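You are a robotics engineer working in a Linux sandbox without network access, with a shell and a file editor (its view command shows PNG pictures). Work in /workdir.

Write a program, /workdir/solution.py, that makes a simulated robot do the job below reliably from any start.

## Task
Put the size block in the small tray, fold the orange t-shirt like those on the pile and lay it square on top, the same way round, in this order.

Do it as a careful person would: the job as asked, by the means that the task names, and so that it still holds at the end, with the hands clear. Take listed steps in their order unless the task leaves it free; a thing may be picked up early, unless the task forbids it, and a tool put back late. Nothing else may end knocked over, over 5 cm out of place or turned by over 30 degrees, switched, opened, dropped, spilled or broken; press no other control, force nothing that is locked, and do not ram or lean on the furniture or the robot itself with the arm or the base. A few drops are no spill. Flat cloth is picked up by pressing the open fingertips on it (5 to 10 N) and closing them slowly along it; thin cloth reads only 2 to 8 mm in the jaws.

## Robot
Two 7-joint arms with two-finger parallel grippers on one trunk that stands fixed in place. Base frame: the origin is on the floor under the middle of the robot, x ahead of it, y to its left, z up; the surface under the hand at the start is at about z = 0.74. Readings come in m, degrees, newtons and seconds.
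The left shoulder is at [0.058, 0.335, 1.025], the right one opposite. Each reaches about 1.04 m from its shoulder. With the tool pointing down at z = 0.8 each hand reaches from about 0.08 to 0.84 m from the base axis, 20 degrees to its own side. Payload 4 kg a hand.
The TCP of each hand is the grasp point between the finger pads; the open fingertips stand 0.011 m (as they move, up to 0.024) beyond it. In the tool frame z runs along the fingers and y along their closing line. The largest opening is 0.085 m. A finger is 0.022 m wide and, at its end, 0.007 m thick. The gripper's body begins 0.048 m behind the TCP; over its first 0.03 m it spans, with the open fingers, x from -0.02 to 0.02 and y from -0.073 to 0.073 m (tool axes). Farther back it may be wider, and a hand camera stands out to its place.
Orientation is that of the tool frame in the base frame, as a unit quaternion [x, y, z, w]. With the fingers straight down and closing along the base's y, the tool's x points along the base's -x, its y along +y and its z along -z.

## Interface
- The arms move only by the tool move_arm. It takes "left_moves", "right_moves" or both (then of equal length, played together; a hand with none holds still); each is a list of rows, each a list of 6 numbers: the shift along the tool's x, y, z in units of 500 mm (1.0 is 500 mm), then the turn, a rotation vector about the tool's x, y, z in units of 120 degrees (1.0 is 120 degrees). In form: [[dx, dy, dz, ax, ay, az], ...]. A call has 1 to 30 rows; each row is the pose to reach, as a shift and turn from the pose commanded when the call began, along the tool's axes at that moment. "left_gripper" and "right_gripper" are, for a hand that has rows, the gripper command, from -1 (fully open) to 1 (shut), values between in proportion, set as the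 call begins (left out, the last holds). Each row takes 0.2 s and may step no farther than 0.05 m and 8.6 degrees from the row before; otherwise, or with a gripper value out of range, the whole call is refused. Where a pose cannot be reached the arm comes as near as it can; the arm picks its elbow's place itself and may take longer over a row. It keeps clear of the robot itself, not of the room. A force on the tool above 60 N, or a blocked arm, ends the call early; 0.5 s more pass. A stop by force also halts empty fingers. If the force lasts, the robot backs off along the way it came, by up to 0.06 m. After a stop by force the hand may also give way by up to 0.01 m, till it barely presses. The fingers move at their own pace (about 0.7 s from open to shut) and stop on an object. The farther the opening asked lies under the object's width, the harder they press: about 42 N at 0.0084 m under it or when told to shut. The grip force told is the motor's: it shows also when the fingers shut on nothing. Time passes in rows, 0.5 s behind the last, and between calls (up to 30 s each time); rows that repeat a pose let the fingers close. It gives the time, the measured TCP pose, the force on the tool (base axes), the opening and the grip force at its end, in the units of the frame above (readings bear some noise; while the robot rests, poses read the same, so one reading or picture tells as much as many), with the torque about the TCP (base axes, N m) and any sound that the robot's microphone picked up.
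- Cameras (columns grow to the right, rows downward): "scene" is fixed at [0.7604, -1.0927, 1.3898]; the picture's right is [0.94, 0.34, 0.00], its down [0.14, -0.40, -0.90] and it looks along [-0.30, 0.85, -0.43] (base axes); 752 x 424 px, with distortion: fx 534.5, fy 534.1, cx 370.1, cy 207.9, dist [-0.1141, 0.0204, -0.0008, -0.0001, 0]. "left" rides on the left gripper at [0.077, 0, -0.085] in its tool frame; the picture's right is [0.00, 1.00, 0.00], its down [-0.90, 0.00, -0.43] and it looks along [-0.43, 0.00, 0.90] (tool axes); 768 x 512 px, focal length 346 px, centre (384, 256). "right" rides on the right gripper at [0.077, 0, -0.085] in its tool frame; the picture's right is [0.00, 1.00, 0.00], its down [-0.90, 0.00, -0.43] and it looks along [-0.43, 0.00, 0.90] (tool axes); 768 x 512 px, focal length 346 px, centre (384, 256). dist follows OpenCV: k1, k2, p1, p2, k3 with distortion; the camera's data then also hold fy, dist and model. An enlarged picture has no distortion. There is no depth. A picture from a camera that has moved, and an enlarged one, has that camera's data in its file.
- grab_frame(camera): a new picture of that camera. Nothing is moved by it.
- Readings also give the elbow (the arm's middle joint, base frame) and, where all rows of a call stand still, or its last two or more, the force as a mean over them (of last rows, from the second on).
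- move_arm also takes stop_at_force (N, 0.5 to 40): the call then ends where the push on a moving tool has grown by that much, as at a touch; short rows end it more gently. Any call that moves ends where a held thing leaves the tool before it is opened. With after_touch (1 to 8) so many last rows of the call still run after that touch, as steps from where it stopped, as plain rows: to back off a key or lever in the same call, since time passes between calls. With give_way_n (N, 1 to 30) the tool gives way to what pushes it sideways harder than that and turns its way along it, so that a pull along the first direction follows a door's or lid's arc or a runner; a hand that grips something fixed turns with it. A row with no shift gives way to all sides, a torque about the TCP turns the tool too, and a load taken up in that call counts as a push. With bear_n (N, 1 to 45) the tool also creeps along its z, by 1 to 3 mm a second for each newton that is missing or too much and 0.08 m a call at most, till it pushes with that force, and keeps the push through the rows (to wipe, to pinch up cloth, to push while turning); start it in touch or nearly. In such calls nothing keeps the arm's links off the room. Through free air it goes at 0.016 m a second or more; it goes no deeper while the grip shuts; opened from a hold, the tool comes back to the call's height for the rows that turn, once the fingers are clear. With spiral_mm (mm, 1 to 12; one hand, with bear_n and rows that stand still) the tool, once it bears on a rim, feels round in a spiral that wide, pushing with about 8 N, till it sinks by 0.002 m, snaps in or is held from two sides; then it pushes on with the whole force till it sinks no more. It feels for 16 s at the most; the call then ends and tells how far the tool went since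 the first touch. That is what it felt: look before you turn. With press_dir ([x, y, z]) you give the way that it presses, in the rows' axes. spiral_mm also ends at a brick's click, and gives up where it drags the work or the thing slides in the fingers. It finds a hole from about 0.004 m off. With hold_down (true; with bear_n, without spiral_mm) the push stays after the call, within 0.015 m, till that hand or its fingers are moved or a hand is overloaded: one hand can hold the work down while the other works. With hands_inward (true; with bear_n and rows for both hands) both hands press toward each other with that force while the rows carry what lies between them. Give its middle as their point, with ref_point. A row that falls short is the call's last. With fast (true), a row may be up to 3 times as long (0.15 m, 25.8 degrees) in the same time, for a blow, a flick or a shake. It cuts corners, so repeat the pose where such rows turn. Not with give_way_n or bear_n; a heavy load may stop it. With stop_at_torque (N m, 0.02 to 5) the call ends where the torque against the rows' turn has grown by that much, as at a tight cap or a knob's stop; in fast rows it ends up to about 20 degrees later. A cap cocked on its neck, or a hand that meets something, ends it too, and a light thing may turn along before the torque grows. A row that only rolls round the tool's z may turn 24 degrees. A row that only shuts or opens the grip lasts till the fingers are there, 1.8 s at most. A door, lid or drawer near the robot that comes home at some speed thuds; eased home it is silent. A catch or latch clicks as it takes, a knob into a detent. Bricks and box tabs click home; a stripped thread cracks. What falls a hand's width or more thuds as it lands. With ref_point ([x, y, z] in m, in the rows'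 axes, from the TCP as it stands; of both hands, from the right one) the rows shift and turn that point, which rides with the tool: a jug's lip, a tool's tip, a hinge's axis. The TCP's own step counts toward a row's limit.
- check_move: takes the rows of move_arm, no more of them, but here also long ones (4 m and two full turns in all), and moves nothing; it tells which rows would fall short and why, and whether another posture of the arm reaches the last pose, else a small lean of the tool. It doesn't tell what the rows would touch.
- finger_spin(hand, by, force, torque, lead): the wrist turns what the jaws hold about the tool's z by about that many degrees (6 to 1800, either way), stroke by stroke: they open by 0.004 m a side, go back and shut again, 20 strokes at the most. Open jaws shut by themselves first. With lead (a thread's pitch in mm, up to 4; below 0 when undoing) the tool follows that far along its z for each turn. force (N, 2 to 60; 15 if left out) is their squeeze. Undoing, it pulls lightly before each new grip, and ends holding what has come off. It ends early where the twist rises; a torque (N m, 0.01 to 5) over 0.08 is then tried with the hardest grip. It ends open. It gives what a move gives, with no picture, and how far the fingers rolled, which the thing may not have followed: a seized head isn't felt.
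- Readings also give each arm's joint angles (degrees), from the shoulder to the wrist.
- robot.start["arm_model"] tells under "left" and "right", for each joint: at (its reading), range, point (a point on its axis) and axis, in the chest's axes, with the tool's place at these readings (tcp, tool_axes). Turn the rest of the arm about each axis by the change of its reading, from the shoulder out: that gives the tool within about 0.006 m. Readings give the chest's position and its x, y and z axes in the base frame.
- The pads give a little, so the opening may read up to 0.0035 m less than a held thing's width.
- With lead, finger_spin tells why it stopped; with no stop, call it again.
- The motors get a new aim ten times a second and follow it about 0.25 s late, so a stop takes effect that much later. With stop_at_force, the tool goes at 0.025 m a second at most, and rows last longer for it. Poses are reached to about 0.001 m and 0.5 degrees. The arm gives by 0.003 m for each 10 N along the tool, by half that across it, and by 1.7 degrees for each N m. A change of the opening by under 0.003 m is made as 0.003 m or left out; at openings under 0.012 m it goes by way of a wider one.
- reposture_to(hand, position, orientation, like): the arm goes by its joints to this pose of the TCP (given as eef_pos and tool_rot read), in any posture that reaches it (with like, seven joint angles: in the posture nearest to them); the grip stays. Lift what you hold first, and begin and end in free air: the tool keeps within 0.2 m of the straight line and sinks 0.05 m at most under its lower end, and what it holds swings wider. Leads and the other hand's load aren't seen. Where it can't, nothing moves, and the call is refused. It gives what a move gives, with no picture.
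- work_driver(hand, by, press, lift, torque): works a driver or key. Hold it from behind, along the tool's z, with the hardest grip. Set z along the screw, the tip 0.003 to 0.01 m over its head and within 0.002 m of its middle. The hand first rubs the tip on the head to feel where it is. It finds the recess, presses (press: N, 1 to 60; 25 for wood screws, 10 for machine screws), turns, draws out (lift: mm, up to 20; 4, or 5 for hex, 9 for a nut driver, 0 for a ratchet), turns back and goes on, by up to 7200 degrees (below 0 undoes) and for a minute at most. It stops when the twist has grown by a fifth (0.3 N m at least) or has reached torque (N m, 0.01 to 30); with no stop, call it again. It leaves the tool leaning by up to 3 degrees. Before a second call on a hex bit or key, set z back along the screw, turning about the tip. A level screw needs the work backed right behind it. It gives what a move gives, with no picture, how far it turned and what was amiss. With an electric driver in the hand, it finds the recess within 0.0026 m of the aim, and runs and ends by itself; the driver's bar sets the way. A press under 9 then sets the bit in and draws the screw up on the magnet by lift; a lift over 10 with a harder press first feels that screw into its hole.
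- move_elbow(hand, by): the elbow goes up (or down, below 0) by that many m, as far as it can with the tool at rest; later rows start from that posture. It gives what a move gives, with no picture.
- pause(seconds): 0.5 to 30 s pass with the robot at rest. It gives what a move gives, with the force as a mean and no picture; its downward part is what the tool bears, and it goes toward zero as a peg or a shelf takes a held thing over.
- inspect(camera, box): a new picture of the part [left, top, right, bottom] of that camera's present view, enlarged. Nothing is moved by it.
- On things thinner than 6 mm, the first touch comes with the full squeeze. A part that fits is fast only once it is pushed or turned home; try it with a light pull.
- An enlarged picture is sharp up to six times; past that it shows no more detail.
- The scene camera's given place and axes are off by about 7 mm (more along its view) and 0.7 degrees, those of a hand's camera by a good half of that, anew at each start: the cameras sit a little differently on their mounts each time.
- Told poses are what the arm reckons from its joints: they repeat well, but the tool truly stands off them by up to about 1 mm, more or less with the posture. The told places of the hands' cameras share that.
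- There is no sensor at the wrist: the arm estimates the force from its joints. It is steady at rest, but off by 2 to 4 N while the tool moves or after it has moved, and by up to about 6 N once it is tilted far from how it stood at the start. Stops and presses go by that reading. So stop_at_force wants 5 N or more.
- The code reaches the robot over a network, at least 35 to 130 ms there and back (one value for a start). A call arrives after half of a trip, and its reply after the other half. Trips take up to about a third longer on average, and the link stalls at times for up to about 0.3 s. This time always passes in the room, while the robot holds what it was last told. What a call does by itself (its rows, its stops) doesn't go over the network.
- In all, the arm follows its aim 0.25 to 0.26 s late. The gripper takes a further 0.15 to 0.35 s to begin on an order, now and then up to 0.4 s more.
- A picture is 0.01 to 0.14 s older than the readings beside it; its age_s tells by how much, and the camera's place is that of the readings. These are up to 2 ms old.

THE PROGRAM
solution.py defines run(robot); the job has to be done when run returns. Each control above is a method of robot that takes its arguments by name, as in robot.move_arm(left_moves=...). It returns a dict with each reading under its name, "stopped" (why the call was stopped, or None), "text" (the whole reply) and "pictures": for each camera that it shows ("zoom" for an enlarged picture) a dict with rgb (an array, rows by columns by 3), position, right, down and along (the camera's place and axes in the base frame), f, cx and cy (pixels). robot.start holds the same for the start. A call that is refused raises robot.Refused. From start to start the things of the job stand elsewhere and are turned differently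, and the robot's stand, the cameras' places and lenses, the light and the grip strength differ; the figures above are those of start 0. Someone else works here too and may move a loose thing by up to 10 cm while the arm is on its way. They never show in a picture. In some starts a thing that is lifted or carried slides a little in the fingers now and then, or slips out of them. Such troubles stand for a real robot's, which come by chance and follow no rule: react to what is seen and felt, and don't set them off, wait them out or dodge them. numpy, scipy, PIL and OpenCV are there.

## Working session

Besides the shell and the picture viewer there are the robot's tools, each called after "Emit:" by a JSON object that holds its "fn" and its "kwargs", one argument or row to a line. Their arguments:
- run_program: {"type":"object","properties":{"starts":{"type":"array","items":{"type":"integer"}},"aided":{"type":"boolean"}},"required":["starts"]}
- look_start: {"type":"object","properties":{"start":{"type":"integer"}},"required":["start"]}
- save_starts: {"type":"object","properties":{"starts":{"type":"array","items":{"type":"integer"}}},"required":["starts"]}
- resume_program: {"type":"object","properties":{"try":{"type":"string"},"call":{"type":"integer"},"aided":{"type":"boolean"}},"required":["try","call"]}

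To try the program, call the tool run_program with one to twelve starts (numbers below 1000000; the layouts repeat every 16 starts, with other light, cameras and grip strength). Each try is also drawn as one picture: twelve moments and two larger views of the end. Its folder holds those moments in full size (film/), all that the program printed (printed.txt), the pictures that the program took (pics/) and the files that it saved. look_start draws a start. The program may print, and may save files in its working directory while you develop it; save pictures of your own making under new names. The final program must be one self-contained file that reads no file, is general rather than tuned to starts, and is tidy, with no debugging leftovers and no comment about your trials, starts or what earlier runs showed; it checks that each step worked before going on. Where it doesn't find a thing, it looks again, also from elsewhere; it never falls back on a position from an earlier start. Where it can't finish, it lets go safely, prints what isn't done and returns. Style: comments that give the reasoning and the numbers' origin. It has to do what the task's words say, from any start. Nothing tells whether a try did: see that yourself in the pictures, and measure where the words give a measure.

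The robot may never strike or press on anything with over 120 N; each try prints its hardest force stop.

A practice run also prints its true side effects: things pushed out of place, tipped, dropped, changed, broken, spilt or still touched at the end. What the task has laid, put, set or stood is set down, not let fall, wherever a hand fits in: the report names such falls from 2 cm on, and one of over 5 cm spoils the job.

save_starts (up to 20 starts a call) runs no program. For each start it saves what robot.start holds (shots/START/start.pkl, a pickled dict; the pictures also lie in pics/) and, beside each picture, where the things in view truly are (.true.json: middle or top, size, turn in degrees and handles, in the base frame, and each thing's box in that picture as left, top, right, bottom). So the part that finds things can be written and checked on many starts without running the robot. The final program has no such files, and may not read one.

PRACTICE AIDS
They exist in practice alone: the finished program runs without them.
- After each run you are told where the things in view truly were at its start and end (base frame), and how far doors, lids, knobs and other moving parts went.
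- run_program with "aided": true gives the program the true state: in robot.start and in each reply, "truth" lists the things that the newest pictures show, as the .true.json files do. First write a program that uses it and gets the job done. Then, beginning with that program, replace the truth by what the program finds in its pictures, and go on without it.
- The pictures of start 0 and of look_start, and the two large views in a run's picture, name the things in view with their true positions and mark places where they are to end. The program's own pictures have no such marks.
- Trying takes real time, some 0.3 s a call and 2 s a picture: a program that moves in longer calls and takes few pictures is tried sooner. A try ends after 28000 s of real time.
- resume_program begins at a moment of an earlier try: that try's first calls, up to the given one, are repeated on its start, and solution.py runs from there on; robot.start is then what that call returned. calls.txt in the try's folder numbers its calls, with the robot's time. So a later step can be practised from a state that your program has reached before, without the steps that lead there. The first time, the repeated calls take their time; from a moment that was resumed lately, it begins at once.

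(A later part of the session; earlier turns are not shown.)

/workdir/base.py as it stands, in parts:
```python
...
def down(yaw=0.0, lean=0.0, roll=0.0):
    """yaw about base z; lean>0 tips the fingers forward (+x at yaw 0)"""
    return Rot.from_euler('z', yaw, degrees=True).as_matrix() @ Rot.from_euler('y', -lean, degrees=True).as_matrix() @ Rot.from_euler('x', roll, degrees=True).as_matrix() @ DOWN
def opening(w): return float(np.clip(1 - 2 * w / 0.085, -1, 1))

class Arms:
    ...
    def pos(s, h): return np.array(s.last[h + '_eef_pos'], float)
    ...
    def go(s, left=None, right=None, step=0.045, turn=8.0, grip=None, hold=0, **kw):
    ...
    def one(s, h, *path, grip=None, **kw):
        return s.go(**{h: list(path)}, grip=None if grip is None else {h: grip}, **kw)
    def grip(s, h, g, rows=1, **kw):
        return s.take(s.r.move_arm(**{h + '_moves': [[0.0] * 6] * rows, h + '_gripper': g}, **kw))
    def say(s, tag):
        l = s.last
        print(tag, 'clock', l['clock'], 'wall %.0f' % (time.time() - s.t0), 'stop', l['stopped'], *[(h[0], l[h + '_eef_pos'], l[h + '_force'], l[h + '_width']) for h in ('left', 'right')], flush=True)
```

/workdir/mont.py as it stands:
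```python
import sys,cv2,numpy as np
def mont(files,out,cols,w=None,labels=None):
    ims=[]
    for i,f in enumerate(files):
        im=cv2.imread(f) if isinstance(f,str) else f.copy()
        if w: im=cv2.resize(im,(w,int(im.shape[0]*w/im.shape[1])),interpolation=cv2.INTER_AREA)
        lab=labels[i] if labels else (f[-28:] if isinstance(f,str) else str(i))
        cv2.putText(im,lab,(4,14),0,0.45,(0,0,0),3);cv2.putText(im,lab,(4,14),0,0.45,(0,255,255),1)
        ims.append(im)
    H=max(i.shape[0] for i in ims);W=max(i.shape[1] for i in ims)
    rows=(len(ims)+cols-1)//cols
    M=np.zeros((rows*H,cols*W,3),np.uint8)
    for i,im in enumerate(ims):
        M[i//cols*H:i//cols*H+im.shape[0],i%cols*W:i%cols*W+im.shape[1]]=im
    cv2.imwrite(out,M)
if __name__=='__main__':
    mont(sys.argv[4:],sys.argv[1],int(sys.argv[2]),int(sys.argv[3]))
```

```bash
cd /workdir; ls runs/004_start6/pics/*.png | xargs -n1 basename | tr '\n' ' '; cat runs/004_start6/calls.txt | tr '\n' ';'; python3 mont.py v/a.jpg 4 500 $(ls runs/004_start6/pics/*.png | tail -n +4)
```

```text
000_left.png 000_right.png 000_scene.png 002_left.png 003_right.png 004_zoom.png 005_zoom.png 012_scene.png 013_right.png 015_right.png 016_zoom.png 018_right.png 021_right.png 025_scene.png 026_left.png 028_left.png 029_zoom.png 031_left.png 034_left.png 036_scene.png 037_left.png 038_right.png 1 3.0 s move_arm;2 3.1 s grab_frame;3 3.3 s grab_frame;4 3.4 s inspect;5 3.5 s inspect;6 6.3 s move_arm;7 7.3 s move_arm;8 10.7 s move_arm;9 13.3 s move_arm;10 13.4 s grab_frame;11 13.5 s grab_frame;12 14.6 s move_arm;13 14.7 s grab_frame;14 14.8 s inspect;15 16.0 s move_arm;16 16.3 s grab_frame;17 18.7 s move_arm;18 18.8 s grab_frame;19 21.0 s move_arm;20 24.8 s move_arm;21 24.9 s grab_frame;22 25.1 s grab_frame;23 26.7 s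 move_arm;24 27.0 s grab_frame;25 27.1 s inspect;26 28.3 s move_arm;27 28.4 s grab_frame;28 31.3 s move_arm;29 31.4 s grab_frame;30 34.5 s move_arm;31 34.6 s grab_frame;32 34.7 s grab_frame;33 34.8 s grab_frame;
```

View /workdir/v/a.jpg

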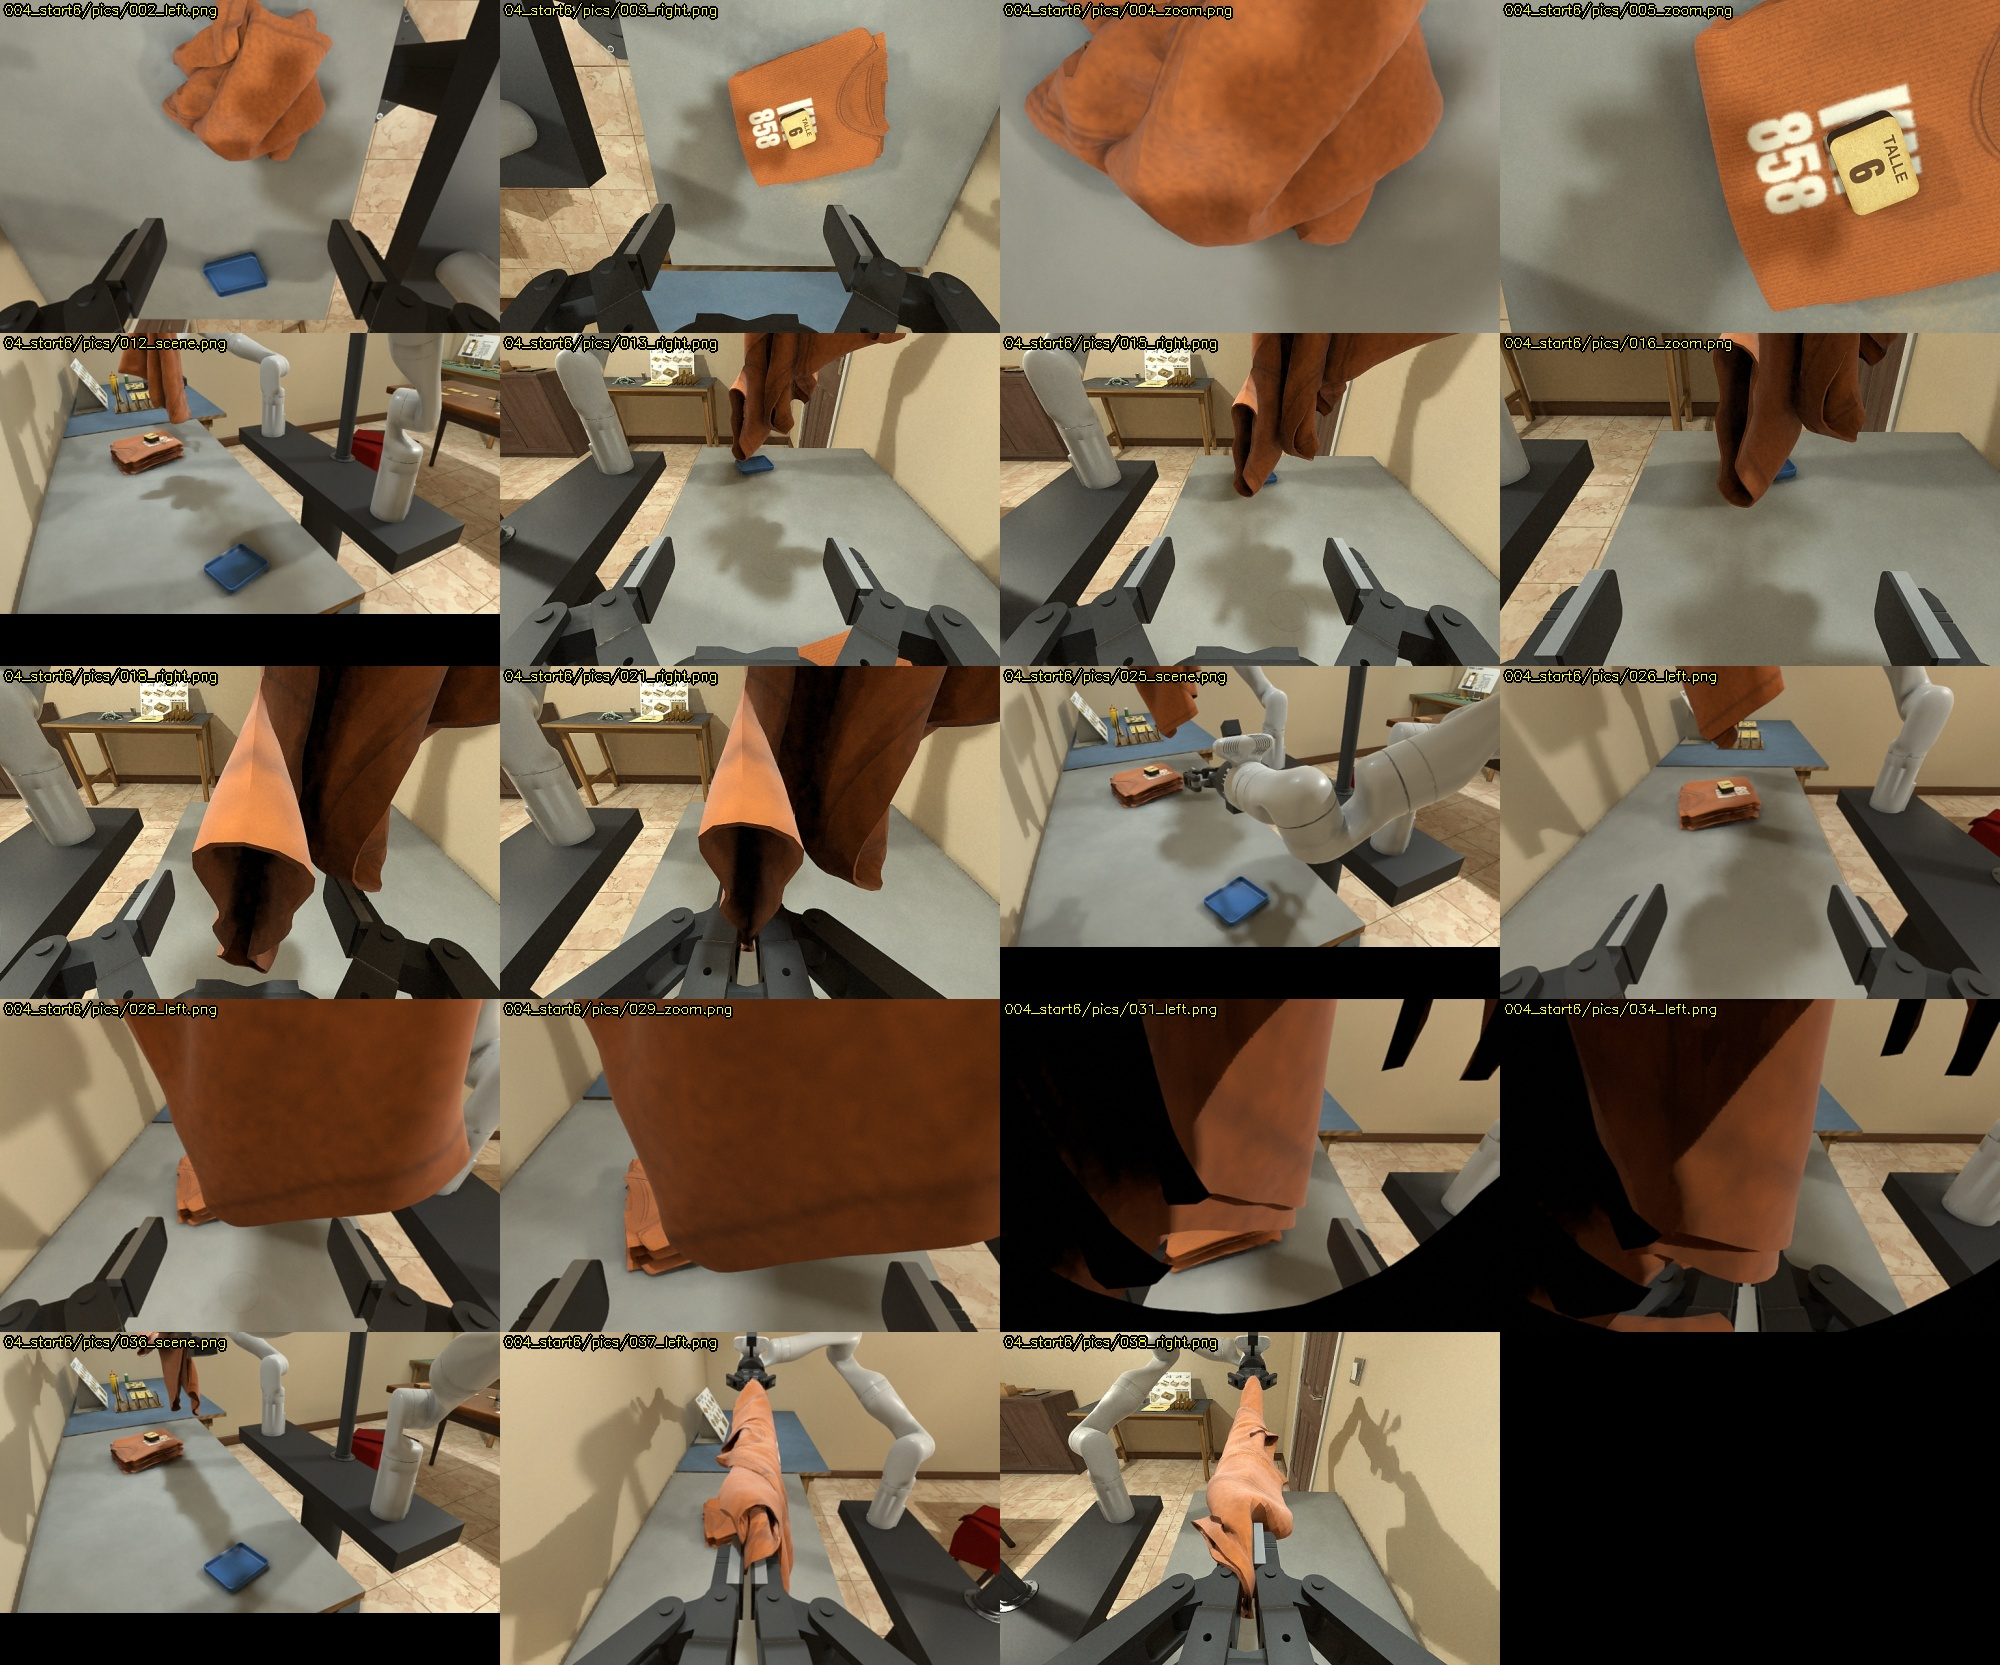

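```bash
cd /workdir; cat > exp.py <<'E'
SIDE={'left':1,'right':-1}
OTHER={'left':'right','right':'left'}
def side(h,lean=80): return down(90*SIDE[h],-lean)
def thing(rep,name='orange t-shirt'):
    for t in rep['truth']:
        if t['name']==name: return t
BLOCKS=[(0.549,-0.363),(0.522,-0.317),(0.434,-0.326),(0.498,-0.567),(0.534,-0.341),(0.57,-0.514),(0.57,-0.316),(0.661,-0.444),(0.461,-0.421),(0.515,-0.54),(0.568,-0.42),(0.563,-0.338),(0.591,-0.412),(0.531,-0.399),(0.687,-0.393),(0.629,-0.484)]
NEAR=[.345,.35,.26,.19,.30,.33,.30,.40,.25,.25,.25,.355,.40,.27,.39,.29]
def layout(robot):
    b=thing(robot.start,'size block')['centre'][:2]
    return int(np.linalg.norm(np.array(BLOCKS)-b,axis=1).argmin())
E
cat base.py exp.py > solution.py; cat >> solution.py <<'E'
F=dict(step=0.1,turn=18,fast=True)
def run(robot):
    A = Arms(robot); lay=layout(robot)
    V={0:0,2:0,10:0, 1:1,4:1,13:1, 5:2,6:2,15:2, 8:3,7:3,12:3}[lay]
    xn=NEAR[lay]; yc=(thing(robot.start,'size block')['centre'][1]+0.13+thing(robot.start,'small tray')['centre'][1]-0.06)/2
    print('variant',V,'near',xn,'yc',yc)
    def look(*cams):
        t=None
        for cam in cams:
            rep = robot.grab_frame(camera=cam); t=thing(rep) or t
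        if t: print('   ',t['own_corners'],t['neck'],t['lies_open'],t['top_z'])
        return t
    def survey():
        A.go(left=[((xn+0.22,yc+0.13,1.08),down(0))],right=[((xn+0.22,yc-0.13,1.08),down(0))],**F); A.say('survey')
        t=look('left','right','scene'); return t
    def pinch(h,p,R,w=0.035):
        A.one(h,((p[0],p[1],0.85),R),((p[0],p[1],0.785),R),grip=opening(w),**F)
        A.one(h,((p[0],p[1],0.745),R),stop_at_force=6); A.say('touch')
        A.grip(h,1.0,bear_n=7); A.say('pinched')
    c = np.array(thing(robot.start)['centre'])
    A.go(left=[((c[0], c[1]+0.02, 0.90), down(90))], right=[((0.5,-0.3,1.05),down(-90))],grip={'left':opening(0.04)},**F); A.say('above')
    if V!=3: A.go(right=[((0.5,-0.28,0.98),side('right'))],**F)
    A.one('left', ((c[0], c[1], 0.80), None)); A.say('down')
    A.grip('left', 1.0); A.say('shut')
    top,low='left','right'
    if V==3:
        for k in range(3):
            s=SIDE[top]
            Lh=0.42 if k==0 else 0.5
            A.one(top,((xn+0.3,yc-s*0.17,0.78+Lh),side(top,45)),hold=3,**F); look('scene',low)
            A.one(top,((xn+0.3,yc-s*0.15,0.72+Lh),side(top,45)),((xn+0.28,yc+s*0.25,0.83),side(top,20)),step=0.06,fast=True); A.say('laid')
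            A.go(**{top:[(None,None)]*2+[((xn+0.25,yc+s*0.3,1.05),side(top,0))],low:[((xn+0.28,yc-s*0.1,1.1),side(low,0))]*3},grip={top:-1},**F)
            t=look(low,top,'scene')
            C=np.array(t['own_corners']); p=C[(s*C[:,1]).argmin()]; d=np.array(t['centre'])-p; d[2]=0; p=p+0.015*d/np.linalg.norm(d)
            if k==2: break
            pinch(low,p,side(low,0)); top,low=low,top
        return
    A.one('left', ((0.52, yc, 1.42), side('left')),hold=3,**F); A.say('up')
    def airgrab(which):
        t=look(low)
        if t is None: t=look('scene',top)
        C=np.array(t['own_corners']); i=which(C); p=C[i]; s=SIDE[low]
        A.go(**{low:[(p+[0,s*0.2,0.05],side(low))]},grip={low:-1},**F); A.say('pre')
        t=look(low); p=np.array(t['own_corners'])[i]; g=p+[0,-s*0.005,0.015]
        A.one(low,(g,side(low)))
        A.grip(low,1.0); A.say('shut'); return i
    def swap():
        s=SIDE[low]
        A.go(**{low:[((0.52,yc+s*0.07,1.2),None)],top:[((0.52,yc-s*0.1,1.2),None)]},**F)
        A.go(**{low:[(None,None)]*2+[((0.52,yc,1.45),None)],top:[(None,None)]*2+[((0.52,yc-s*0.28,1.02),None)]},grip={top:-1},hold=3,**F); A.say('swap')
    def spread_lay(w,drop):
        A.go(left=[((xn+0.40,yc+w/2,1.2),side('left',50))],right=[((xn+0.40,yc-w/2,1.2),side('right',50))],hold=2,step=0.07,fast=True); A.say('spread')
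        look('scene','left','right')
        A.go(left=[((xn+0.45,yc+w/2,0.76+drop),side('left',50)),((xn+0.06,yc+w/2,0.79),side('left',20))],right=[((xn+0.45,yc-w/2,0.76+drop),side('right',50)),((xn+0.06,yc-w/2,0.79),side('right',20))],step=0.06,fast=True); A.say('laid')
    def release(*hs):
        A.go(**{h:[(None,None)]*3+[(A.pos(h)+[0,0,0.1],None)] for h in hs},grip={h:opening(0.05) for h in hs})
    i=airgrab(lambda C:int(C[:,2].argmin())); swap(); top,low=low,top
    if V==0:
        j=airgrab(lambda C:i^1)
        spread_lay(0.40 if i>=2 else 0.27,0.33); release('left','right'); survey()
    elif V==1:
        i=airgrab(lambda C:int(C[:,2].argmin())); swap(); top,low=low,top
        j=airgrab(lambda C:i^1)
        spread_lay(0.40 if i>=2 else 0.27,0.33); release('left','right'); survey()
    else:
        j=airgrab(lambda C:int(C[:,2].argmin()))
        spread_lay(0.47,0.28); release('left','right'); survey()
    robot.inspect(camera='left',box=[84,0,534,300]); robot.inspect(camera='right',box=[234,0,684,300])
    print('.'*1500)
E
```

```text
(no output)
```

Emit:
{"fn": "run_program", "kwargs": {
  "starts": [0,2,10,1,4,13,5,6,15,8,7,12],
  "aided": true
}}

```text
start 0: the program ran to its end; ended at 38 s after 29 calls; force stops 0; side effects: none; picture: runs/005_start0/film.png
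truly, at the start (base frame, m): size block middle [0.549, -0.363, 0.811], turned -60.0 degrees; tee dish top [0.448, 0.259, 0.744], turned -38.0 degrees; orange t-shirt middle [0.632, -0.028, 0.773], its own corners (two of the hem, then the upper outer ends) [[0.619, -0.078, 0.775], [0.604, -0.059, 0.741], [0.629, 0.012, 0.741], [0.687, -0.135, 0.751]], the middle of its top edge [0.695, -0.018, 0.742], 17% lying open; folded orange t-shirt middle [0.571, -0.35, 0.792], turned -68.0 degrees; folded orange t-shirt middle [0.578, -0.356, 0.771], turned -67.0 degrees; folded orange t-shirt middle [0.581, -0.347, 0.75], turned -70.0 degrees; small tray middle [0.448, 0.259, 0.748], turned -38.0 degrees
truly, at the end (base frame, m): size block middle [0.549, -0.363, 0.811], turned -60.0 degrees; tee dish top [0.448, 0.259, 0.744], turned -38.0 degrees; orange t-shirt middle [0.651, -0.026, 0.767], its own corners (two of the hem, then the upper outer ends) [[0.679, 0.011, 0.741], [0.607, -0.144, 0.742], [0.62, -0.093, 0.799], [0.711, 0.177, 0.745]], the middle of its top edge [0.719, -0.086, 0.75], 25% lying open
.481, -0.041, 0.954], [0.489, -0.054, 1.136], [0.52, -0.019, 1.43], [0.515, 0.049, 1.002]] [0.598, -0.031, 1.263] 0.09 1.478
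shut clock 26.4 wall 411 stop None ('l', [0.5148, 0.0432, 1.0172], [2.8, -0.5, 1.4], 0.0019) ('r', [0.5197, -0.0173, 1.4494], [1.8, -1.2, -0.8], 0.0029)
spread clock 28.7 wall 446 stop None ('l', [0.6681, 0.1363, 1.1395], [-0.2, -0.4, 1.2], 0.0019) ('r', [0.6625, -0.1447, 1.2893], [0.6, -0.9, 0.0], 0.0029)
    [[0.651, 0.062, 0.833], [0.613, -0.18, 0.971], [0.663, -0.152, 1.271], [0.669, 0.144, 1.129]] [0.729, -0.047, 1.098] 0.22 1.319
laid clock 30.4 wall 478 stop None ('l', [0.6933, 0.1458, 1.1288], [0.9, 0.4, 2.5], 0.0019) ('r', [0.6748, -0.151, 1.2681], [0.9, -1.1, 0.4], 0.0029)
survey clock 37.4 wall 514 stop None ('l', [0.6713, 0.1388, 1.1491], [2.6, 0.3, 1.6], 0.0504) ('r', [0.6701, -0.1506, 1.2669], [0.9, -0.5, 1.3], 0.0499)
    [[0.679, 0.011, 0.741], [0.607, -0.144, 0.742], [0.62, -0.093, 0.799], [0.711, 0.177, 0.745]] [0.719, -0.086, 0.75] 0.25 0.838
............................................................................................................................................................................................................................................................................................................................................................................................................................................................................................................................................................................................................................................................................................................................................................................................................................................................................................................................................................................................................................................................................................................................................................................................................................................................................................................................................................................................................................................................................................................................................................

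start 2: the program ran to its end; ended at 44 s after 29 calls; force stops 0; side effects: none; picture: runs/005_start2/film.png
truly, at the start (base frame, m): size block middle [0.434, -0.326, 0.811], turned -96.0 degrees; tee dish top [0.333, 0.297, 0.744], turned 6.0 degrees; orange t-shirt middle [0.477, 0.123, 0.773], its own corners (two of the hem, then the upper outer ends) [[0.442, 0.085, 0.775], [0.438, 0.109, 0.741], [0.493, 0.16, 0.741], [0.476, 0.003, 0.751]], the middle of its top edge [0.537, 0.103, 0.742], 18% lying open; small tray middle [0.333, 0.297, 0.748], turned 6.0 degrees; folded orange t-shirt middle [0.46, -0.329, 0.792], turned -104.0 degrees; folded orange t-shirt middle [0.46, -0.344, 0.771], turned -103.0 degrees; folded orange t-shirt middle [0.467, -0.337, 0.75], turned -105.0 degrees
truly, at the end (base frame, m): size block middle [0.434, -0.326, 0.811], turned -96.0 degrees; tee dish top [0.333, 0.297, 0.744], turned 6.0 degrees; orange t-shirt middle [0.456, 0.015, 0.747], its own corners (two of the hem, then the upper outer ends) [[0.672, 0.201, 0.743], [0.688, -0.146, 0.746], [0.335, -0.227, 0.741], [0.311, 0.241, 0.748]], the middle of its top edge [0.418, 0.021, 0.742], 74% lying open; folded orange t-shirt middle [0.46, -0.329, 0.792], turned -104.0 degrees; folded orange t-shirt middle [0.46, -0.344, 0.771], turned -103.0 degrees; small tray middle [0.333, 0.297, 0.748], turned 6.0 degrees; folded orange t-shirt middle [0.467, -0.337, 0.75], turned -105.0 degrees
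6, 0.09, 0.939], [0.587, -0.004, 1.109], [0.52, 0.005, 1.428], [0.504, 0.102, 0.991]] [0.504, -0.001, 1.249] 0.08 1.472
shut clock 30.3 wall 336 stop None ('l', [0.5037, 0.0969, 1.0057], [1.2, -1.2, -1.2], 0.0033) ('r', [0.5201, 0.0205, 1.4495], [0.6, -0.2, 2.3], 0.0029)
spread clock 33.6 wall 371 stop None ('l', [0.6596, 0.2213, 1.1997], [-0.6, -0.8, -1.9], 0.0033) ('r', [0.6607, -0.1795, 1.2019], [0.9, -0.5, 2.4], 0.0029)
    [[0.671, 0.192, 0.838], [0.688, -0.148, 0.854], [0.661, -0.204, 1.192], [0.659, 0.227, 1.185]] [0.664, 0.02, 1.066] 0.17 1.232
laid clock 38.1 wall 422 stop None ('l', [0.3202, 0.2214, 0.7902], [-0.7, 1.5, 0.0], 0.0033) ('r', [0.321, -0.1784, 0.7897], [-1.8, 1.0, 1.5], 0.0029)
survey clock 43.4 wall 451 stop None ('l', [0.4794, 0.1503, 1.0794], [-0.2, -0.5, -0.4], 0.0504) ('r', [0.4791, -0.1092, 1.0807], [-1.0, -0.3, 2.5], 0.0495)
    [[0.672, 0.201, 0.743], [0.688, -0.146, 0.746], [0.335, -0.227, 0.741], [0.311, 0.241, 0.748]] [0.418, 0.021, 0.742] 0.74 0.781
.........................................................................................................................................................................................................................................................................................................................................................................................................................................................................................................................................................................................................................................................................................................................................................................................................................................................................................................................................................................................................................................................................................................................................................................................................................................................................................................................................................................................................................................................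...................................................................................................

start 10: the program ran to its end; ended at 41 s after 29 calls; force stops 0; side effects: none; picture: runs/005_start10/film.png
truly, at the start (base frame, m): size block middle [0.568, -0.42, 0.811], turned -97.0 degrees; tee dish top [0.475, 0.221, 0.744], turned 27.0 degrees; orange t-shirt middle [0.501, -0.061, 0.773], its own corners (two of the hem, then the upper outer ends) [[0.473, -0.104, 0.775], [0.465, -0.081, 0.741], [0.509, -0.021, 0.741], [0.521, -0.179, 0.751]], the middle of its top edge [0.564, -0.069, 0.742], 18% lying open; small tray middle [0.475, 0.221, 0.748], turned 27.0 degrees; folded orange t-shirt middle [0.593, -0.424, 0.792], turned -105.0 degrees; folded orange t-shirt middle [0.594, -0.438, 0.771], turned -103.0 degrees; folded orange t-shirt middle [0.601, -0.431, 0.75], turned -106.0 degrees
truly, at the end (base frame, m): size block middle [0.568, -0.42, 0.811], turned -97.0 degrees; tee dish top [0.475, 0.221, 0.744], turned 27.0 degrees; orange t-shirt middle [0.346, -0.015, 0.759], its own corners (two of the hem, then the upper outer ends) [[0.356, 0.159, 0.772], [0.394, 0.084, 0.75], [0.319, -0.278, 0.745], [0.311, 0.155, 0.753]], the middle of its top edge [0.416, -0.073, 0.742], 28% lying open; small tray middle [0.475, 0.221, 0.748], turned 27.0 degrees; folded orange t-shirt middle [0.593, -0.424, 0.792], turned -105.0 degrees; folded orange t-shirt middle [0.594, -0.438, 0.771], turned -103.0 degrees; folded orange t-shirt middle [0.601, -0.431, 0.75], turned -106.0 degrees
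89, 0.012, 0.933], [0.567, -0.083, 1.112], [0.519, -0.059, 1.435], [0.553, -0.076, 0.994]] [0.587, -0.139, 1.27] 0.09 1.476
shut clock 29.6 wall 384 stop None ('l', [0.5547, -0.0808, 1.0085], [0.8, 1.6, 3.2], 0.0046) ('r', [0.5193, -0.0646, 1.4502], [-0.2, 2.3, -3.9], 0.0028)
spread clock 31.8 wall 422 stop None ('l', [0.6506, 0.1355, 1.2005], [-0.4, -0.3, -0.2], 0.0046) ('r', [0.65, -0.2647, 1.1995], [-0.3, 1.0, -1.6], 0.0028)
    [[0.71, 0.114, 1.135], [0.69, 0.093, 1.132], [0.649, -0.267, 1.184], [0.651, 0.14, 1.187]] [0.68, -0.076, 1.108] 0.21 1.243
laid clock 35.6 wall 474 stop None ('l', [0.3078, 0.1358, 0.7911], [-1.3, -1.4, -0.3], 0.0046) ('r', [0.3088, -0.2646, 0.7907], [0.0, 1.2, -1.7], 0.0028)
survey clock 40.2 wall 499 stop None ('l', [0.4712, 0.0637, 1.0795], [-1.7, -1.1, 0.6], 0.0497) ('r', [0.4703, -0.1945, 1.0796], [0.8, 1.3, 0.4], 0.0504)
    [[0.356, 0.159, 0.772], [0.394, 0.084, 0.75], [0.319, -0.278, 0.745], [0.311, 0.155, 0.753]] [0.416, -0.073, 0.742] 0.28 0.803
.........................................................................................................................................................................................................................................................................................................................................................................................................................................................................................................................................................................................................................................................................................................................................................................................................................................................................................................................................................................................................................................................................................................................................................................................................................................................................................................................................................................................................................................................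...................................................................................................

start 1: the program ran to its end; ended at 55 s after 36 calls; force stops 0; side effects: tee is still touched; picture: runs/005_start1/film.png
truly, at the start (base frame, m): size block middle [0.522, -0.317, 0.811], turned -107.0 degrees; tee dish top [0.512, 0.411, 0.744], turned 18.0 degrees; orange t-shirt middle [0.617, 0.048, 0.773], its own corners (two of the hem, then the upper outer ends) [[0.606, -0.002, 0.775], [0.59, 0.017, 0.741], [0.611, 0.088, 0.741], [0.677, -0.056, 0.751]], the middle of its top edge [0.679, 0.062, 0.742], 17% lying open; folded orange t-shirt middle [0.547, -0.325, 0.792], turned -115.0 degrees; folded orange t-shirt middle [0.546, -0.331, 0.771], turned -114.0 degrees; folded orange t-shirt middle [0.554, -0.325, 0.75], turned -117.0 degrees; small tray middle [0.512, 0.411, 0.748], turned 18.0 degrees
truly, at the end (base frame, m): size block middle [0.522, -0.317, 0.811], turned -107.0 degrees; tee dish top [0.512, 0.411, 0.744], turned 18.0 degrees; orange t-shirt middle [0.713, 0.019, 1.07], its own corners (two of the hem, then the upper outer ends) [[0.769, 0.06, 0.961], [0.622, 0.032, 1.163], [0.719, -0.049, 0.95], [0.742, -0.01, 0.891]], the middle of its top edge [0.658, 0.02, 0.956], 11% lying open

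    [[0.519, 0.093, 1.431], [0.497, 0.181, 1.214], [0.495, 0.013, 0.952], [0.581, 0.134, 1.128]] [0.516, 0.101, 1.023] 0.11 1.478
shut clock 43.5 wall 511 stop None ('l', [0.5193, 0.081, 1.4498], [-0.3, -0.7, -3.2], 0.002) ('r', [0.497, 0.1856, 1.2297], [4.5, 1.2, -0.2], 0.0066)
spread clock 46.2 wall 538 stop None ('l', [0.6565, 0.1615, 1.2995], [-0.6, -2.2, -0.9], 0.002) ('r', [0.6651, 0.0268, 1.2091], [1.6, 2.9, 0.5], 0.0062)
    [[0.657, 0.18, 1.285], [0.635, 0.016, 1.192], [0.678, -0.066, 0.963], [0.709, 0.074, 1.043]] [0.626, 0.001, 1.045] 0.14 1.331
laid clock 49.6 wall 576 stop None ('l', [0.6717, 0.1677, 1.2732], [-1.6, -0.3, -0.4], 0.002) ('r', [0.6924, 0.0109, 1.1847], [2.0, 2.9, -0.7], 0.0062)
survey clock 54.8 wall 615 stop None ('l', [0.6646, 0.169, 1.2693], [-3.0, -1.4, -0.9], 0.0499) ('r', [0.685, 0.0081, 1.2113], [2.9, 1.1, 0.6], 0.0499)
    [[0.769, 0.058, 0.961], [0.622, 0.032, 1.163], [0.718, -0.051, 0.951], [0.742, -0.012, 0.891]] [0.658, 0.019, 0.956] 0.11 1.24
..........................................................................................................................................................................................................................................................................................................................................................................................................................................................................................................................................................................................................................................................................................................................................................................................................................................................................................................................................................................................................................................................................................................................................................................................................................................................................................................................................................................................................................................................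..................................................................................................

start 4: the program ran to its end; ended at 61 s after 36 calls; force stops 0; side effects: none; picture: runs/005_start4/film.png
truly, at the start (base frame, m): size block middle [0.534, -0.341, 0.811], turned -69.0 degrees; tee dish top [0.57, 0.349, 0.744], turned 17.0 degrees; orange t-shirt middle [0.488, 0.038, 0.773], its own corners (two of the hem, then the upper outer ends) [[0.464, -0.008, 0.775], [0.453, 0.015, 0.741], [0.493, 0.078, 0.741], [0.518, -0.079, 0.751]], the middle of its top edge [0.551, 0.034, 0.742], 17% lying open; small tray middle [0.57, 0.349, 0.748], turned 17.0 degrees; folded orange t-shirt middle [0.558, -0.332, 0.792], turned -77.0 degrees; folded orange t-shirt middle [0.564, -0.332, 0.771], turned -76.0 degrees; folded orange t-shirt middle [0.569, -0.325, 0.75], turned -79.0 degrees
truly, at the end (base frame, m): size block middle [0.534, -0.341, 0.811], turned -69.0 degrees; tee dish top [0.57, 0.349, 0.744], turned 17.0 degrees; orange t-shirt middle [0.65, -0.05, 0.767], its own corners (two of the hem, then the upper outer ends) [[0.593, -0.088, 0.741], [0.667, -0.156, 0.741], [0.689, -0.099, 0.741], [0.743, -0.007, 0.751]], the middle of its top edge [0.696, -0.105, 0.745], 19% lying open; folded orange t-shirt middle [0.558, -0.332, 0.792], turned -77.0 degrees; small tray middle [0.57, 0.349, 0.748], turned 17.0 degrees; folded orange t-shirt middle [0.564, -0.332, 0.771], turned -76.0 degrees; folded orange t-shirt middle [0.569, -0.325, 0.75], turned -79.0 degrees
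0.52, 0.037, 1.436], [0.566, 0.084, 1.184], [0.486, -0.008, 0.947], [0.621, 0.06, 1.131]] [0.503, 0.03, 1.028] 0.1 1.479
shut clock 44.8 wall 520 stop None ('l', [0.5206, 0.0383, 1.4491], [-0.3, 2.5, -2.6], 0.0024) ('r', [0.566, 0.0892, 1.1994], [-4.3, -0.8, 0.9], 0.0392)
spread clock 48.7 wall 570 stop None ('l', [0.6852, 0.1646, 1.2154], [1.5, 0.0, -1.8], 0.0024) ('r', [0.6972, -0.0952, 1.1987], [-3.1, 1.2, -0.1], 0.0392)
    [[0.685, 0.169, 1.203], [0.671, -0.011, 0.978], [0.733, -0.114, 0.954], [0.721, -0.151, 1.154]] [0.724, -0.111, 1.036] 0.12 1.256
laid clock 53.3 wall 633 stop None ('l', [0.7362, 0.1715, 1.11], [-0.6, -0.5, -1.2], 0.0024) ('r', [0.7365, -0.0959, 1.1179], [-3.7, 1.2, -0.9], 0.0392)
survey clock 60.1 wall 685 stop None ('l', [0.6925, 0.1708, 1.112], [1.6, 0.7, -0.8], 0.0508) ('r', [0.6684, -0.0937, 1.113], [0.6, 0.4, 0.0], 0.05)
    [[0.593, -0.088, 0.741], [0.667, -0.156, 0.741], [0.689, -0.099, 0.741], [0.743, -0.007, 0.751]] [0.696, -0.105, 0.745] 0.19 0.825
.........................................................................................................................................................................................................................................................................................................................................................................................................................................................................................................................................................................................................................................................................................................................................................................................................................................................................................................................................................................................................................................................................................................................................................................................................................................................................................................................................................................................................................................................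...................................................................................................

start 13: the program ran to its end; ended at 50 s after 36 calls; force stops 0; side effects: none; picture: runs/005_start13/film.png
truly, at the start (base frame, m): size block middle [0.531, -0.399, 0.811], turned -74.0 degrees; tee dish top [0.478, 0.226, 0.744], turned -11.0 degrees; orange t-shirt middle [0.529, -0.011, 0.773], its own corners (two of the hem, then the upper outer ends) [[0.51, -0.058, 0.775], [0.497, -0.037, 0.741], [0.53, 0.03, 0.741], [0.57, -0.123, 0.751]], the middle of its top edge [0.592, -0.007, 0.742], 17% lying open; small tray middle [0.478, 0.226, 0.748], turned -11.0 degrees; folded orange t-shirt middle [0.556, -0.392, 0.792], turned -81.0 degrees; folded orange t-shirt middle [0.563, -0.393, 0.771], turned -80.0 degrees; folded orange t-shirt middle [0.567, -0.386, 0.75], turned -83.0 degrees
truly, at the end (base frame, m): size block middle [0.531, -0.399, 0.811], turned -74.0 degrees; tee dish top [0.478, 0.226, 0.744], turned -11.0 degrees; orange t-shirt middle [0.522, -0.082, 0.752], its own corners (two of the hem, then the upper outer ends) [[0.312, 0.106, 0.742], [0.278, -0.217, 0.753], [0.619, -0.227, 0.741], [0.591, 0.077, 0.741]], the middle of its top edge [0.602, -0.126, 0.742], 61% lying open; folded orange t-shirt middle [0.556, -0.392, 0.792], turned -81.0 degrees; small tray middle [0.478, 0.226, 0.748], turned -11.0 degrees; folded orange t-shirt middle [0.563, -0.393, 0.771], turned -80.0 degrees; folded orange t-shirt middle [0.567, -0.386, 0.75], turned -83.0 degrees
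071, 1.434], [0.474, -0.031, 1.197], [0.507, -0.144, 0.946], [0.486, -0.055, 1.088]] [0.511, -0.043, 0.995] 0.09 1.481
shut clock 38.8 wall 468 stop None ('l', [0.5212, -0.053, 1.451], [-0.9, -1.0, 2.1], 0.0023) ('r', [0.473, -0.0257, 1.2119], [0.4, -0.7, -1.6], 0.0023)
spread clock 41.2 wall 488 stop None ('l', [0.6692, 0.0843, 1.1995], [0.3, -2.3, 0.8], 0.0023) ('r', [0.6698, -0.1864, 1.2005], [0.4, -0.2, -0.6], 0.0026)
    [[0.669, 0.077, 1.176], [0.672, -0.227, 1.199], [0.615, -0.175, 0.855], [0.628, 0.053, 0.824]] [0.701, -0.113, 0.765] 0.12 1.238
laid clock 45.2 wall 522 stop None ('l', [0.3303, 0.0814, 0.7896], [1.6, -1.2, 0.7], 0.0023) ('r', [0.3287, -0.1872, 0.791], [1.9, 0.3, -0.1], 0.0026)
survey clock 49.7 wall 541 stop None ('l', [0.4904, 0.0785, 1.0794], [-0.1, 0.5, 0.9], 0.0508) ('r', [0.4908, -0.1817, 1.0792], [-0.2, -1.3, -0.8], 0.0502)
    [[0.312, 0.106, 0.742], [0.278, -0.217, 0.753], [0.619, -0.227, 0.741], [0.591, 0.077, 0.741]] [0.602, -0.126, 0.742] 0.61 0.796
.........................................................................................................................................................................................................................................................................................................................................................................................................................................................................................................................................................................................................................................................................................................................................................................................................................................................................................................................................................................................................................................................................................................................................................................................................................................................................................................................................................................................................................................................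...................................................................................................

start 5: the program ran to its end; ended at 33 s after 29 calls; force stops 0; side effects: none; picture: runs/005_start5/film.png
truly, at the start (base frame, m): size block middle [0.57, -0.514, 0.811], turned -88.0 degrees; tee dish top [0.678, 0.17, 0.744], turned -1.0 degrees; orange t-shirt middle [0.669, -0.149, 0.773], its own corners (two of the hem, then the upper outer ends) [[0.631, -0.183, 0.775], [0.629, -0.158, 0.741], [0.689, -0.113, 0.741], [0.656, -0.268, 0.751]], the middle of its top edge [0.727, -0.174, 0.742], 17% lying open; folded orange t-shirt middle [0.596, -0.514, 0.792], turned -96.0 degrees; folded orange t-shirt middle [0.598, -0.525, 0.771], turned -95.0 degrees; folded orange t-shirt middle [0.604, -0.521, 0.75], turned -98.0 degrees; small tray middle [0.678, 0.17, 0.748], turned -1.0 degrees
truly, at the end (base frame, m): size block middle [0.57, -0.514, 0.811], turned -88.0 degrees; tee dish top [0.689, 0.002, 0.744], turned 0.0 degrees; orange t-shirt middle [0.672, -0.16, 0.769], its own corners (two of the hem, then the upper outer ends) [[0.62, -0.181, 0.764], [0.649, -0.14, 0.741], [0.711, -0.139, 0.741], [0.617, -0.269, 0.756]], the middle of its top edge [0.728, -0.212, 0.742], 19% lying open; small tray middle [0.689, 0.002, 0.748], turned 0.0 degrees; folded orange t-shirt middle [0.596, -0.514, 0.792], turned -96.0 degrees; folded orange t-shirt middle [0.598, -0.525, 0.771], turned -95.0 degrees; folded orange t-shirt middle [0.604, -0.521, 0.75], turned -98.0 degrees
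-0.183, 0.775], [0.629, -0.158, 0.741], [0.689, -0.113, 0.741], [0.656, -0.268, 0.751]] [0.727, -0.174, 0.742] 0.17 0.831
shut clock 25.6 wall 103 stop None ('l', [0.6388, -0.1628, 0.7838], [1.2, 4.7, 35.9], 0.0092) ('r', [0.488, -0.3381, 1.0358], [-0.7, -0.5, -0.8], 0.0)
spread clock 26.4 wall 121 stop None ('l', [0.6402, -0.1283, 0.8035], [0.4, -0.8, 0.0], 0.0092) ('r', [0.4893, -0.339, 1.0355], [0.4, -0.5, -1.1], 0.0)
    [[0.62, -0.218, 0.776], [0.624, -0.176, 0.741], [0.699, -0.156, 0.741], [0.625, -0.309, 0.745]] [0.728, -0.224, 0.742] 0.17 0.851
laid clock 27.7 wall 149 stop None ('l', [0.6593, -0.0983, 0.8344], [0.2, 1.4, 0.0], 0.0092) ('r', [0.4902, -0.3397, 1.0356], [0.6, -1.3, -0.1], 0.0)
survey clock 32.5 wall 183 stop None ('l', [0.5513, -0.0068, 1.0795], [-1.0, -0.1, 0.2], 0.0504) ('r', [0.5507, -0.2672, 1.0806], [-0.4, -0.3, 0.0], 0.0501)
    [[0.62, -0.181, 0.764], [0.649, -0.14, 0.741], [0.711, -0.139, 0.741], [0.617, -0.269, 0.756]] [0.728, -0.212, 0.742] 0.19 0.832
.........................................................................................................................................................................................................................................................................................................................................................................................................................................................................................................................................................................................................................................................................................................................................................................................................................................................................................................................................................................................................................................................................................................................................................................................................................................................................................................................................................................................................................................................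...................................................................................................

start 6: the program ran to its end; ended at 44 s after 29 calls; force stops 0; side effects: none; picture: runs/005_start6/film.png
truly, at the start (base frame, m): size block middle [0.57, -0.316, 0.811], turned -66.0 degrees; tee dish top [0.505, 0.349, 0.744], turned 20.0 degrees; orange t-shirt middle [0.481, -0.01, 0.773], its own corners (two of the hem, then the upper outer ends) [[0.447, -0.049, 0.775], [0.442, -0.025, 0.741], [0.495, 0.028, 0.741], [0.483, -0.13, 0.751]], the middle of its top edge [0.541, -0.028, 0.742], 18% lying open; folded orange t-shirt middle [0.594, -0.306, 0.792], turned -74.0 degrees; small tray middle [0.505, 0.349, 0.748], turned 20.0 degrees; folded orange t-shirt middle [0.6, -0.307, 0.771], turned -73.0 degrees; folded orange t-shirt middle [0.604, -0.299, 0.75], turned -76.0 degrees
truly, at the end (base frame, m): size block middle [0.57, -0.316, 0.811], turned -66.0 degrees; tee dish top [0.505, 0.349, 0.744], turned 20.0 degrees; orange t-shirt middle [0.735, 0.036, 0.757], its own corners (two of the hem, then the upper outer ends) [[0.737, 0.315, 0.742], [0.792, 0.096, 0.742], [0.659, -0.17, 0.742], [0.732, 0.14, 0.741]], the middle of its top edge [0.714, -0.103, 0.741], 29% lying open; folded orange t-shirt middle [0.594, -0.306, 0.792], turned -74.0 degrees; folded orange t-shirt middle [0.6, -0.307, 0.771], turned -73.0 degrees; small tray middle [0.505, 0.349, 0.748], turned 20.0 degrees; folded orange t-shirt middle [0.604, -0.299, 0.75], turned -76.0 degrees
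 [[0.498, 0.143, 0.955], [0.561, 0.131, 1.132], [0.519, 0.033, 1.44], [0.512, 0.047, 0.985]] [0.47, 0.13, 1.254] 0.08 1.478
shut clock 29.1 wall 325 stop None ('l', [0.4976, 0.1384, 0.9705], [-0.8, 0.6, -1.7], 0.0023) ('r', [0.5197, 0.0516, 1.4504], [2.1, 1.4, -1.6], 0.0029)
spread clock 32.2 wall 362 stop None ('l', [0.6814, 0.2738, 1.179], [-0.9, -0.9, -1.7], 0.0023) ('r', [0.6831, -0.1643, 1.2208], [1.0, 1.2, -1.9], 0.0029)
    [[0.682, 0.285, 1.163], [0.73, 0.083, 0.975], [0.682, -0.185, 1.22], [0.695, 0.118, 0.837]] [0.647, -0.107, 1.005] 0.2 1.251
laid clock 36.7 wall 407 stop None ('l', [0.722, 0.2812, 1.0913], [-0.4, -1.2, -1.5], 0.0023) ('r', [0.7337, -0.1797, 1.0854], [1.7, -0.3, -2.3], 0.0029)
survey clock 43.4 wall 444 stop None ('l', [0.6532, 0.248, 1.0952], [-0.6, 0.2, -0.4], 0.0499) ('r', [0.6899, -0.1584, 1.1102], [1.2, -0.7, -1.7], 0.0496)
    [[0.737, 0.315, 0.742], [0.792, 0.096, 0.742], [0.659, -0.17, 0.742], [0.732, 0.14, 0.741]] [0.714, -0.103, 0.741] 0.29 0.797
.........................................................................................................................................................................................................................................................................................................................................................................................................................................................................................................................................................................................................................................................................................................................................................................................................................................................................................................................................................................................................................................................................................................................................................................................................................................................................................................................................................................................................................................................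...................................................................................................

start 15: the program ran to its end; ended at 40 s after 29 calls; force stops 0; side effects: none; picture: runs/005_start15/film.png
truly, at the start (base frame, m): size block middle [0.629, -0.484, 0.811], turned -74.0 degrees; tee dish top [0.568, 0.302, 0.744], turned -32.0 degrees; orange t-shirt middle [0.584, -0.053, 0.773], its own corners (two of the hem, then the upper outer ends) [[0.544, -0.085, 0.775], [0.543, -0.06, 0.741], [0.606, -0.018, 0.741], [0.563, -0.171, 0.751]], the middle of its top edge [0.64, -0.082, 0.742], 18% lying open; small tray middle [0.568, 0.302, 0.748], turned -32.0 degrees; folded orange t-shirt middle [0.654, -0.477, 0.792], turned -82.0 degrees; folded orange t-shirt middle [0.66, -0.477, 0.771], turned -81.0 degrees; folded orange t-shirt middle [0.665, -0.471, 0.75], turned -83.0 degrees
truly, at the end (base frame, m): size block middle [0.629, -0.484, 0.811], turned -74.0 degrees; tee dish top [0.568, 0.302, 0.744], turned -32.0 degrees; orange t-shirt middle [0.467, -0.058, 0.746], its own corners (two of the hem, then the upper outer ends) [[0.365, 0.2, 0.742], [0.559, -0.001, 0.756], [0.331, -0.31, 0.742], [0.69, 0.067, 0.746]], the middle of its top edge [0.587, -0.2, 0.742], 64% lying open; small tray middle [0.568, 0.302, 0.748], turned -32.0 degrees; folded orange t-shirt middle [0.654, -0.477, 0.792], turned -82.0 degrees

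    [[0.455, -0.016, 0.939], [0.577, -0.009, 1.125], [0.519, -0.049, 1.43], [0.53, 0.028, 0.972]] [0.564, -0.081, 1.225] 0.09 1.47
shut clock 26.1 wall 335 stop None ('l', [0.4535, -0.0209, 0.9537], [2.8, -0.9, 1.2], 0.0023) ('r', [0.519, -0.0567, 1.4499], [1.2, -0.2, 0.4], 0.0023)
spread clock 29.2 wall 368 stop None ('l', [0.6502, 0.1452, 1.16], [2.0, -1.0, 0.3], 0.0023) ('r', [0.6526, -0.2393, 1.2554], [1.6, -0.5, 1.6], 0.0023)
    [[0.65, 0.152, 1.145], [0.716, -0.045, 0.968], [0.652, -0.239, 1.234], [0.679, -0.004, 0.824]] [0.668, -0.218, 1.008] 0.24 1.274
laid clock 35.6 wall 433 stop None ('l', [0.35, 0.1795, 0.7896], [0.7, -0.5, 0.9], 0.0023) ('r', [0.3499, -0.2899, 0.79], [3.0, 0.3, 0.7], 0.0023)
survey clock 39.8 wall 454 stop None ('l', [0.5111, 0.0729, 1.0784], [-2.1, -0.5, 1.0], 0.0505) ('r', [0.5097, -0.1863, 1.0796], [-1.3, -1.0, -0.5], 0.0502)
    [[0.365, 0.2, 0.742], [0.559, -0.001, 0.756], [0.331, -0.31, 0.742], [0.69, 0.067, 0.746]] [0.587, -0.2, 0.742] 0.64 0.78
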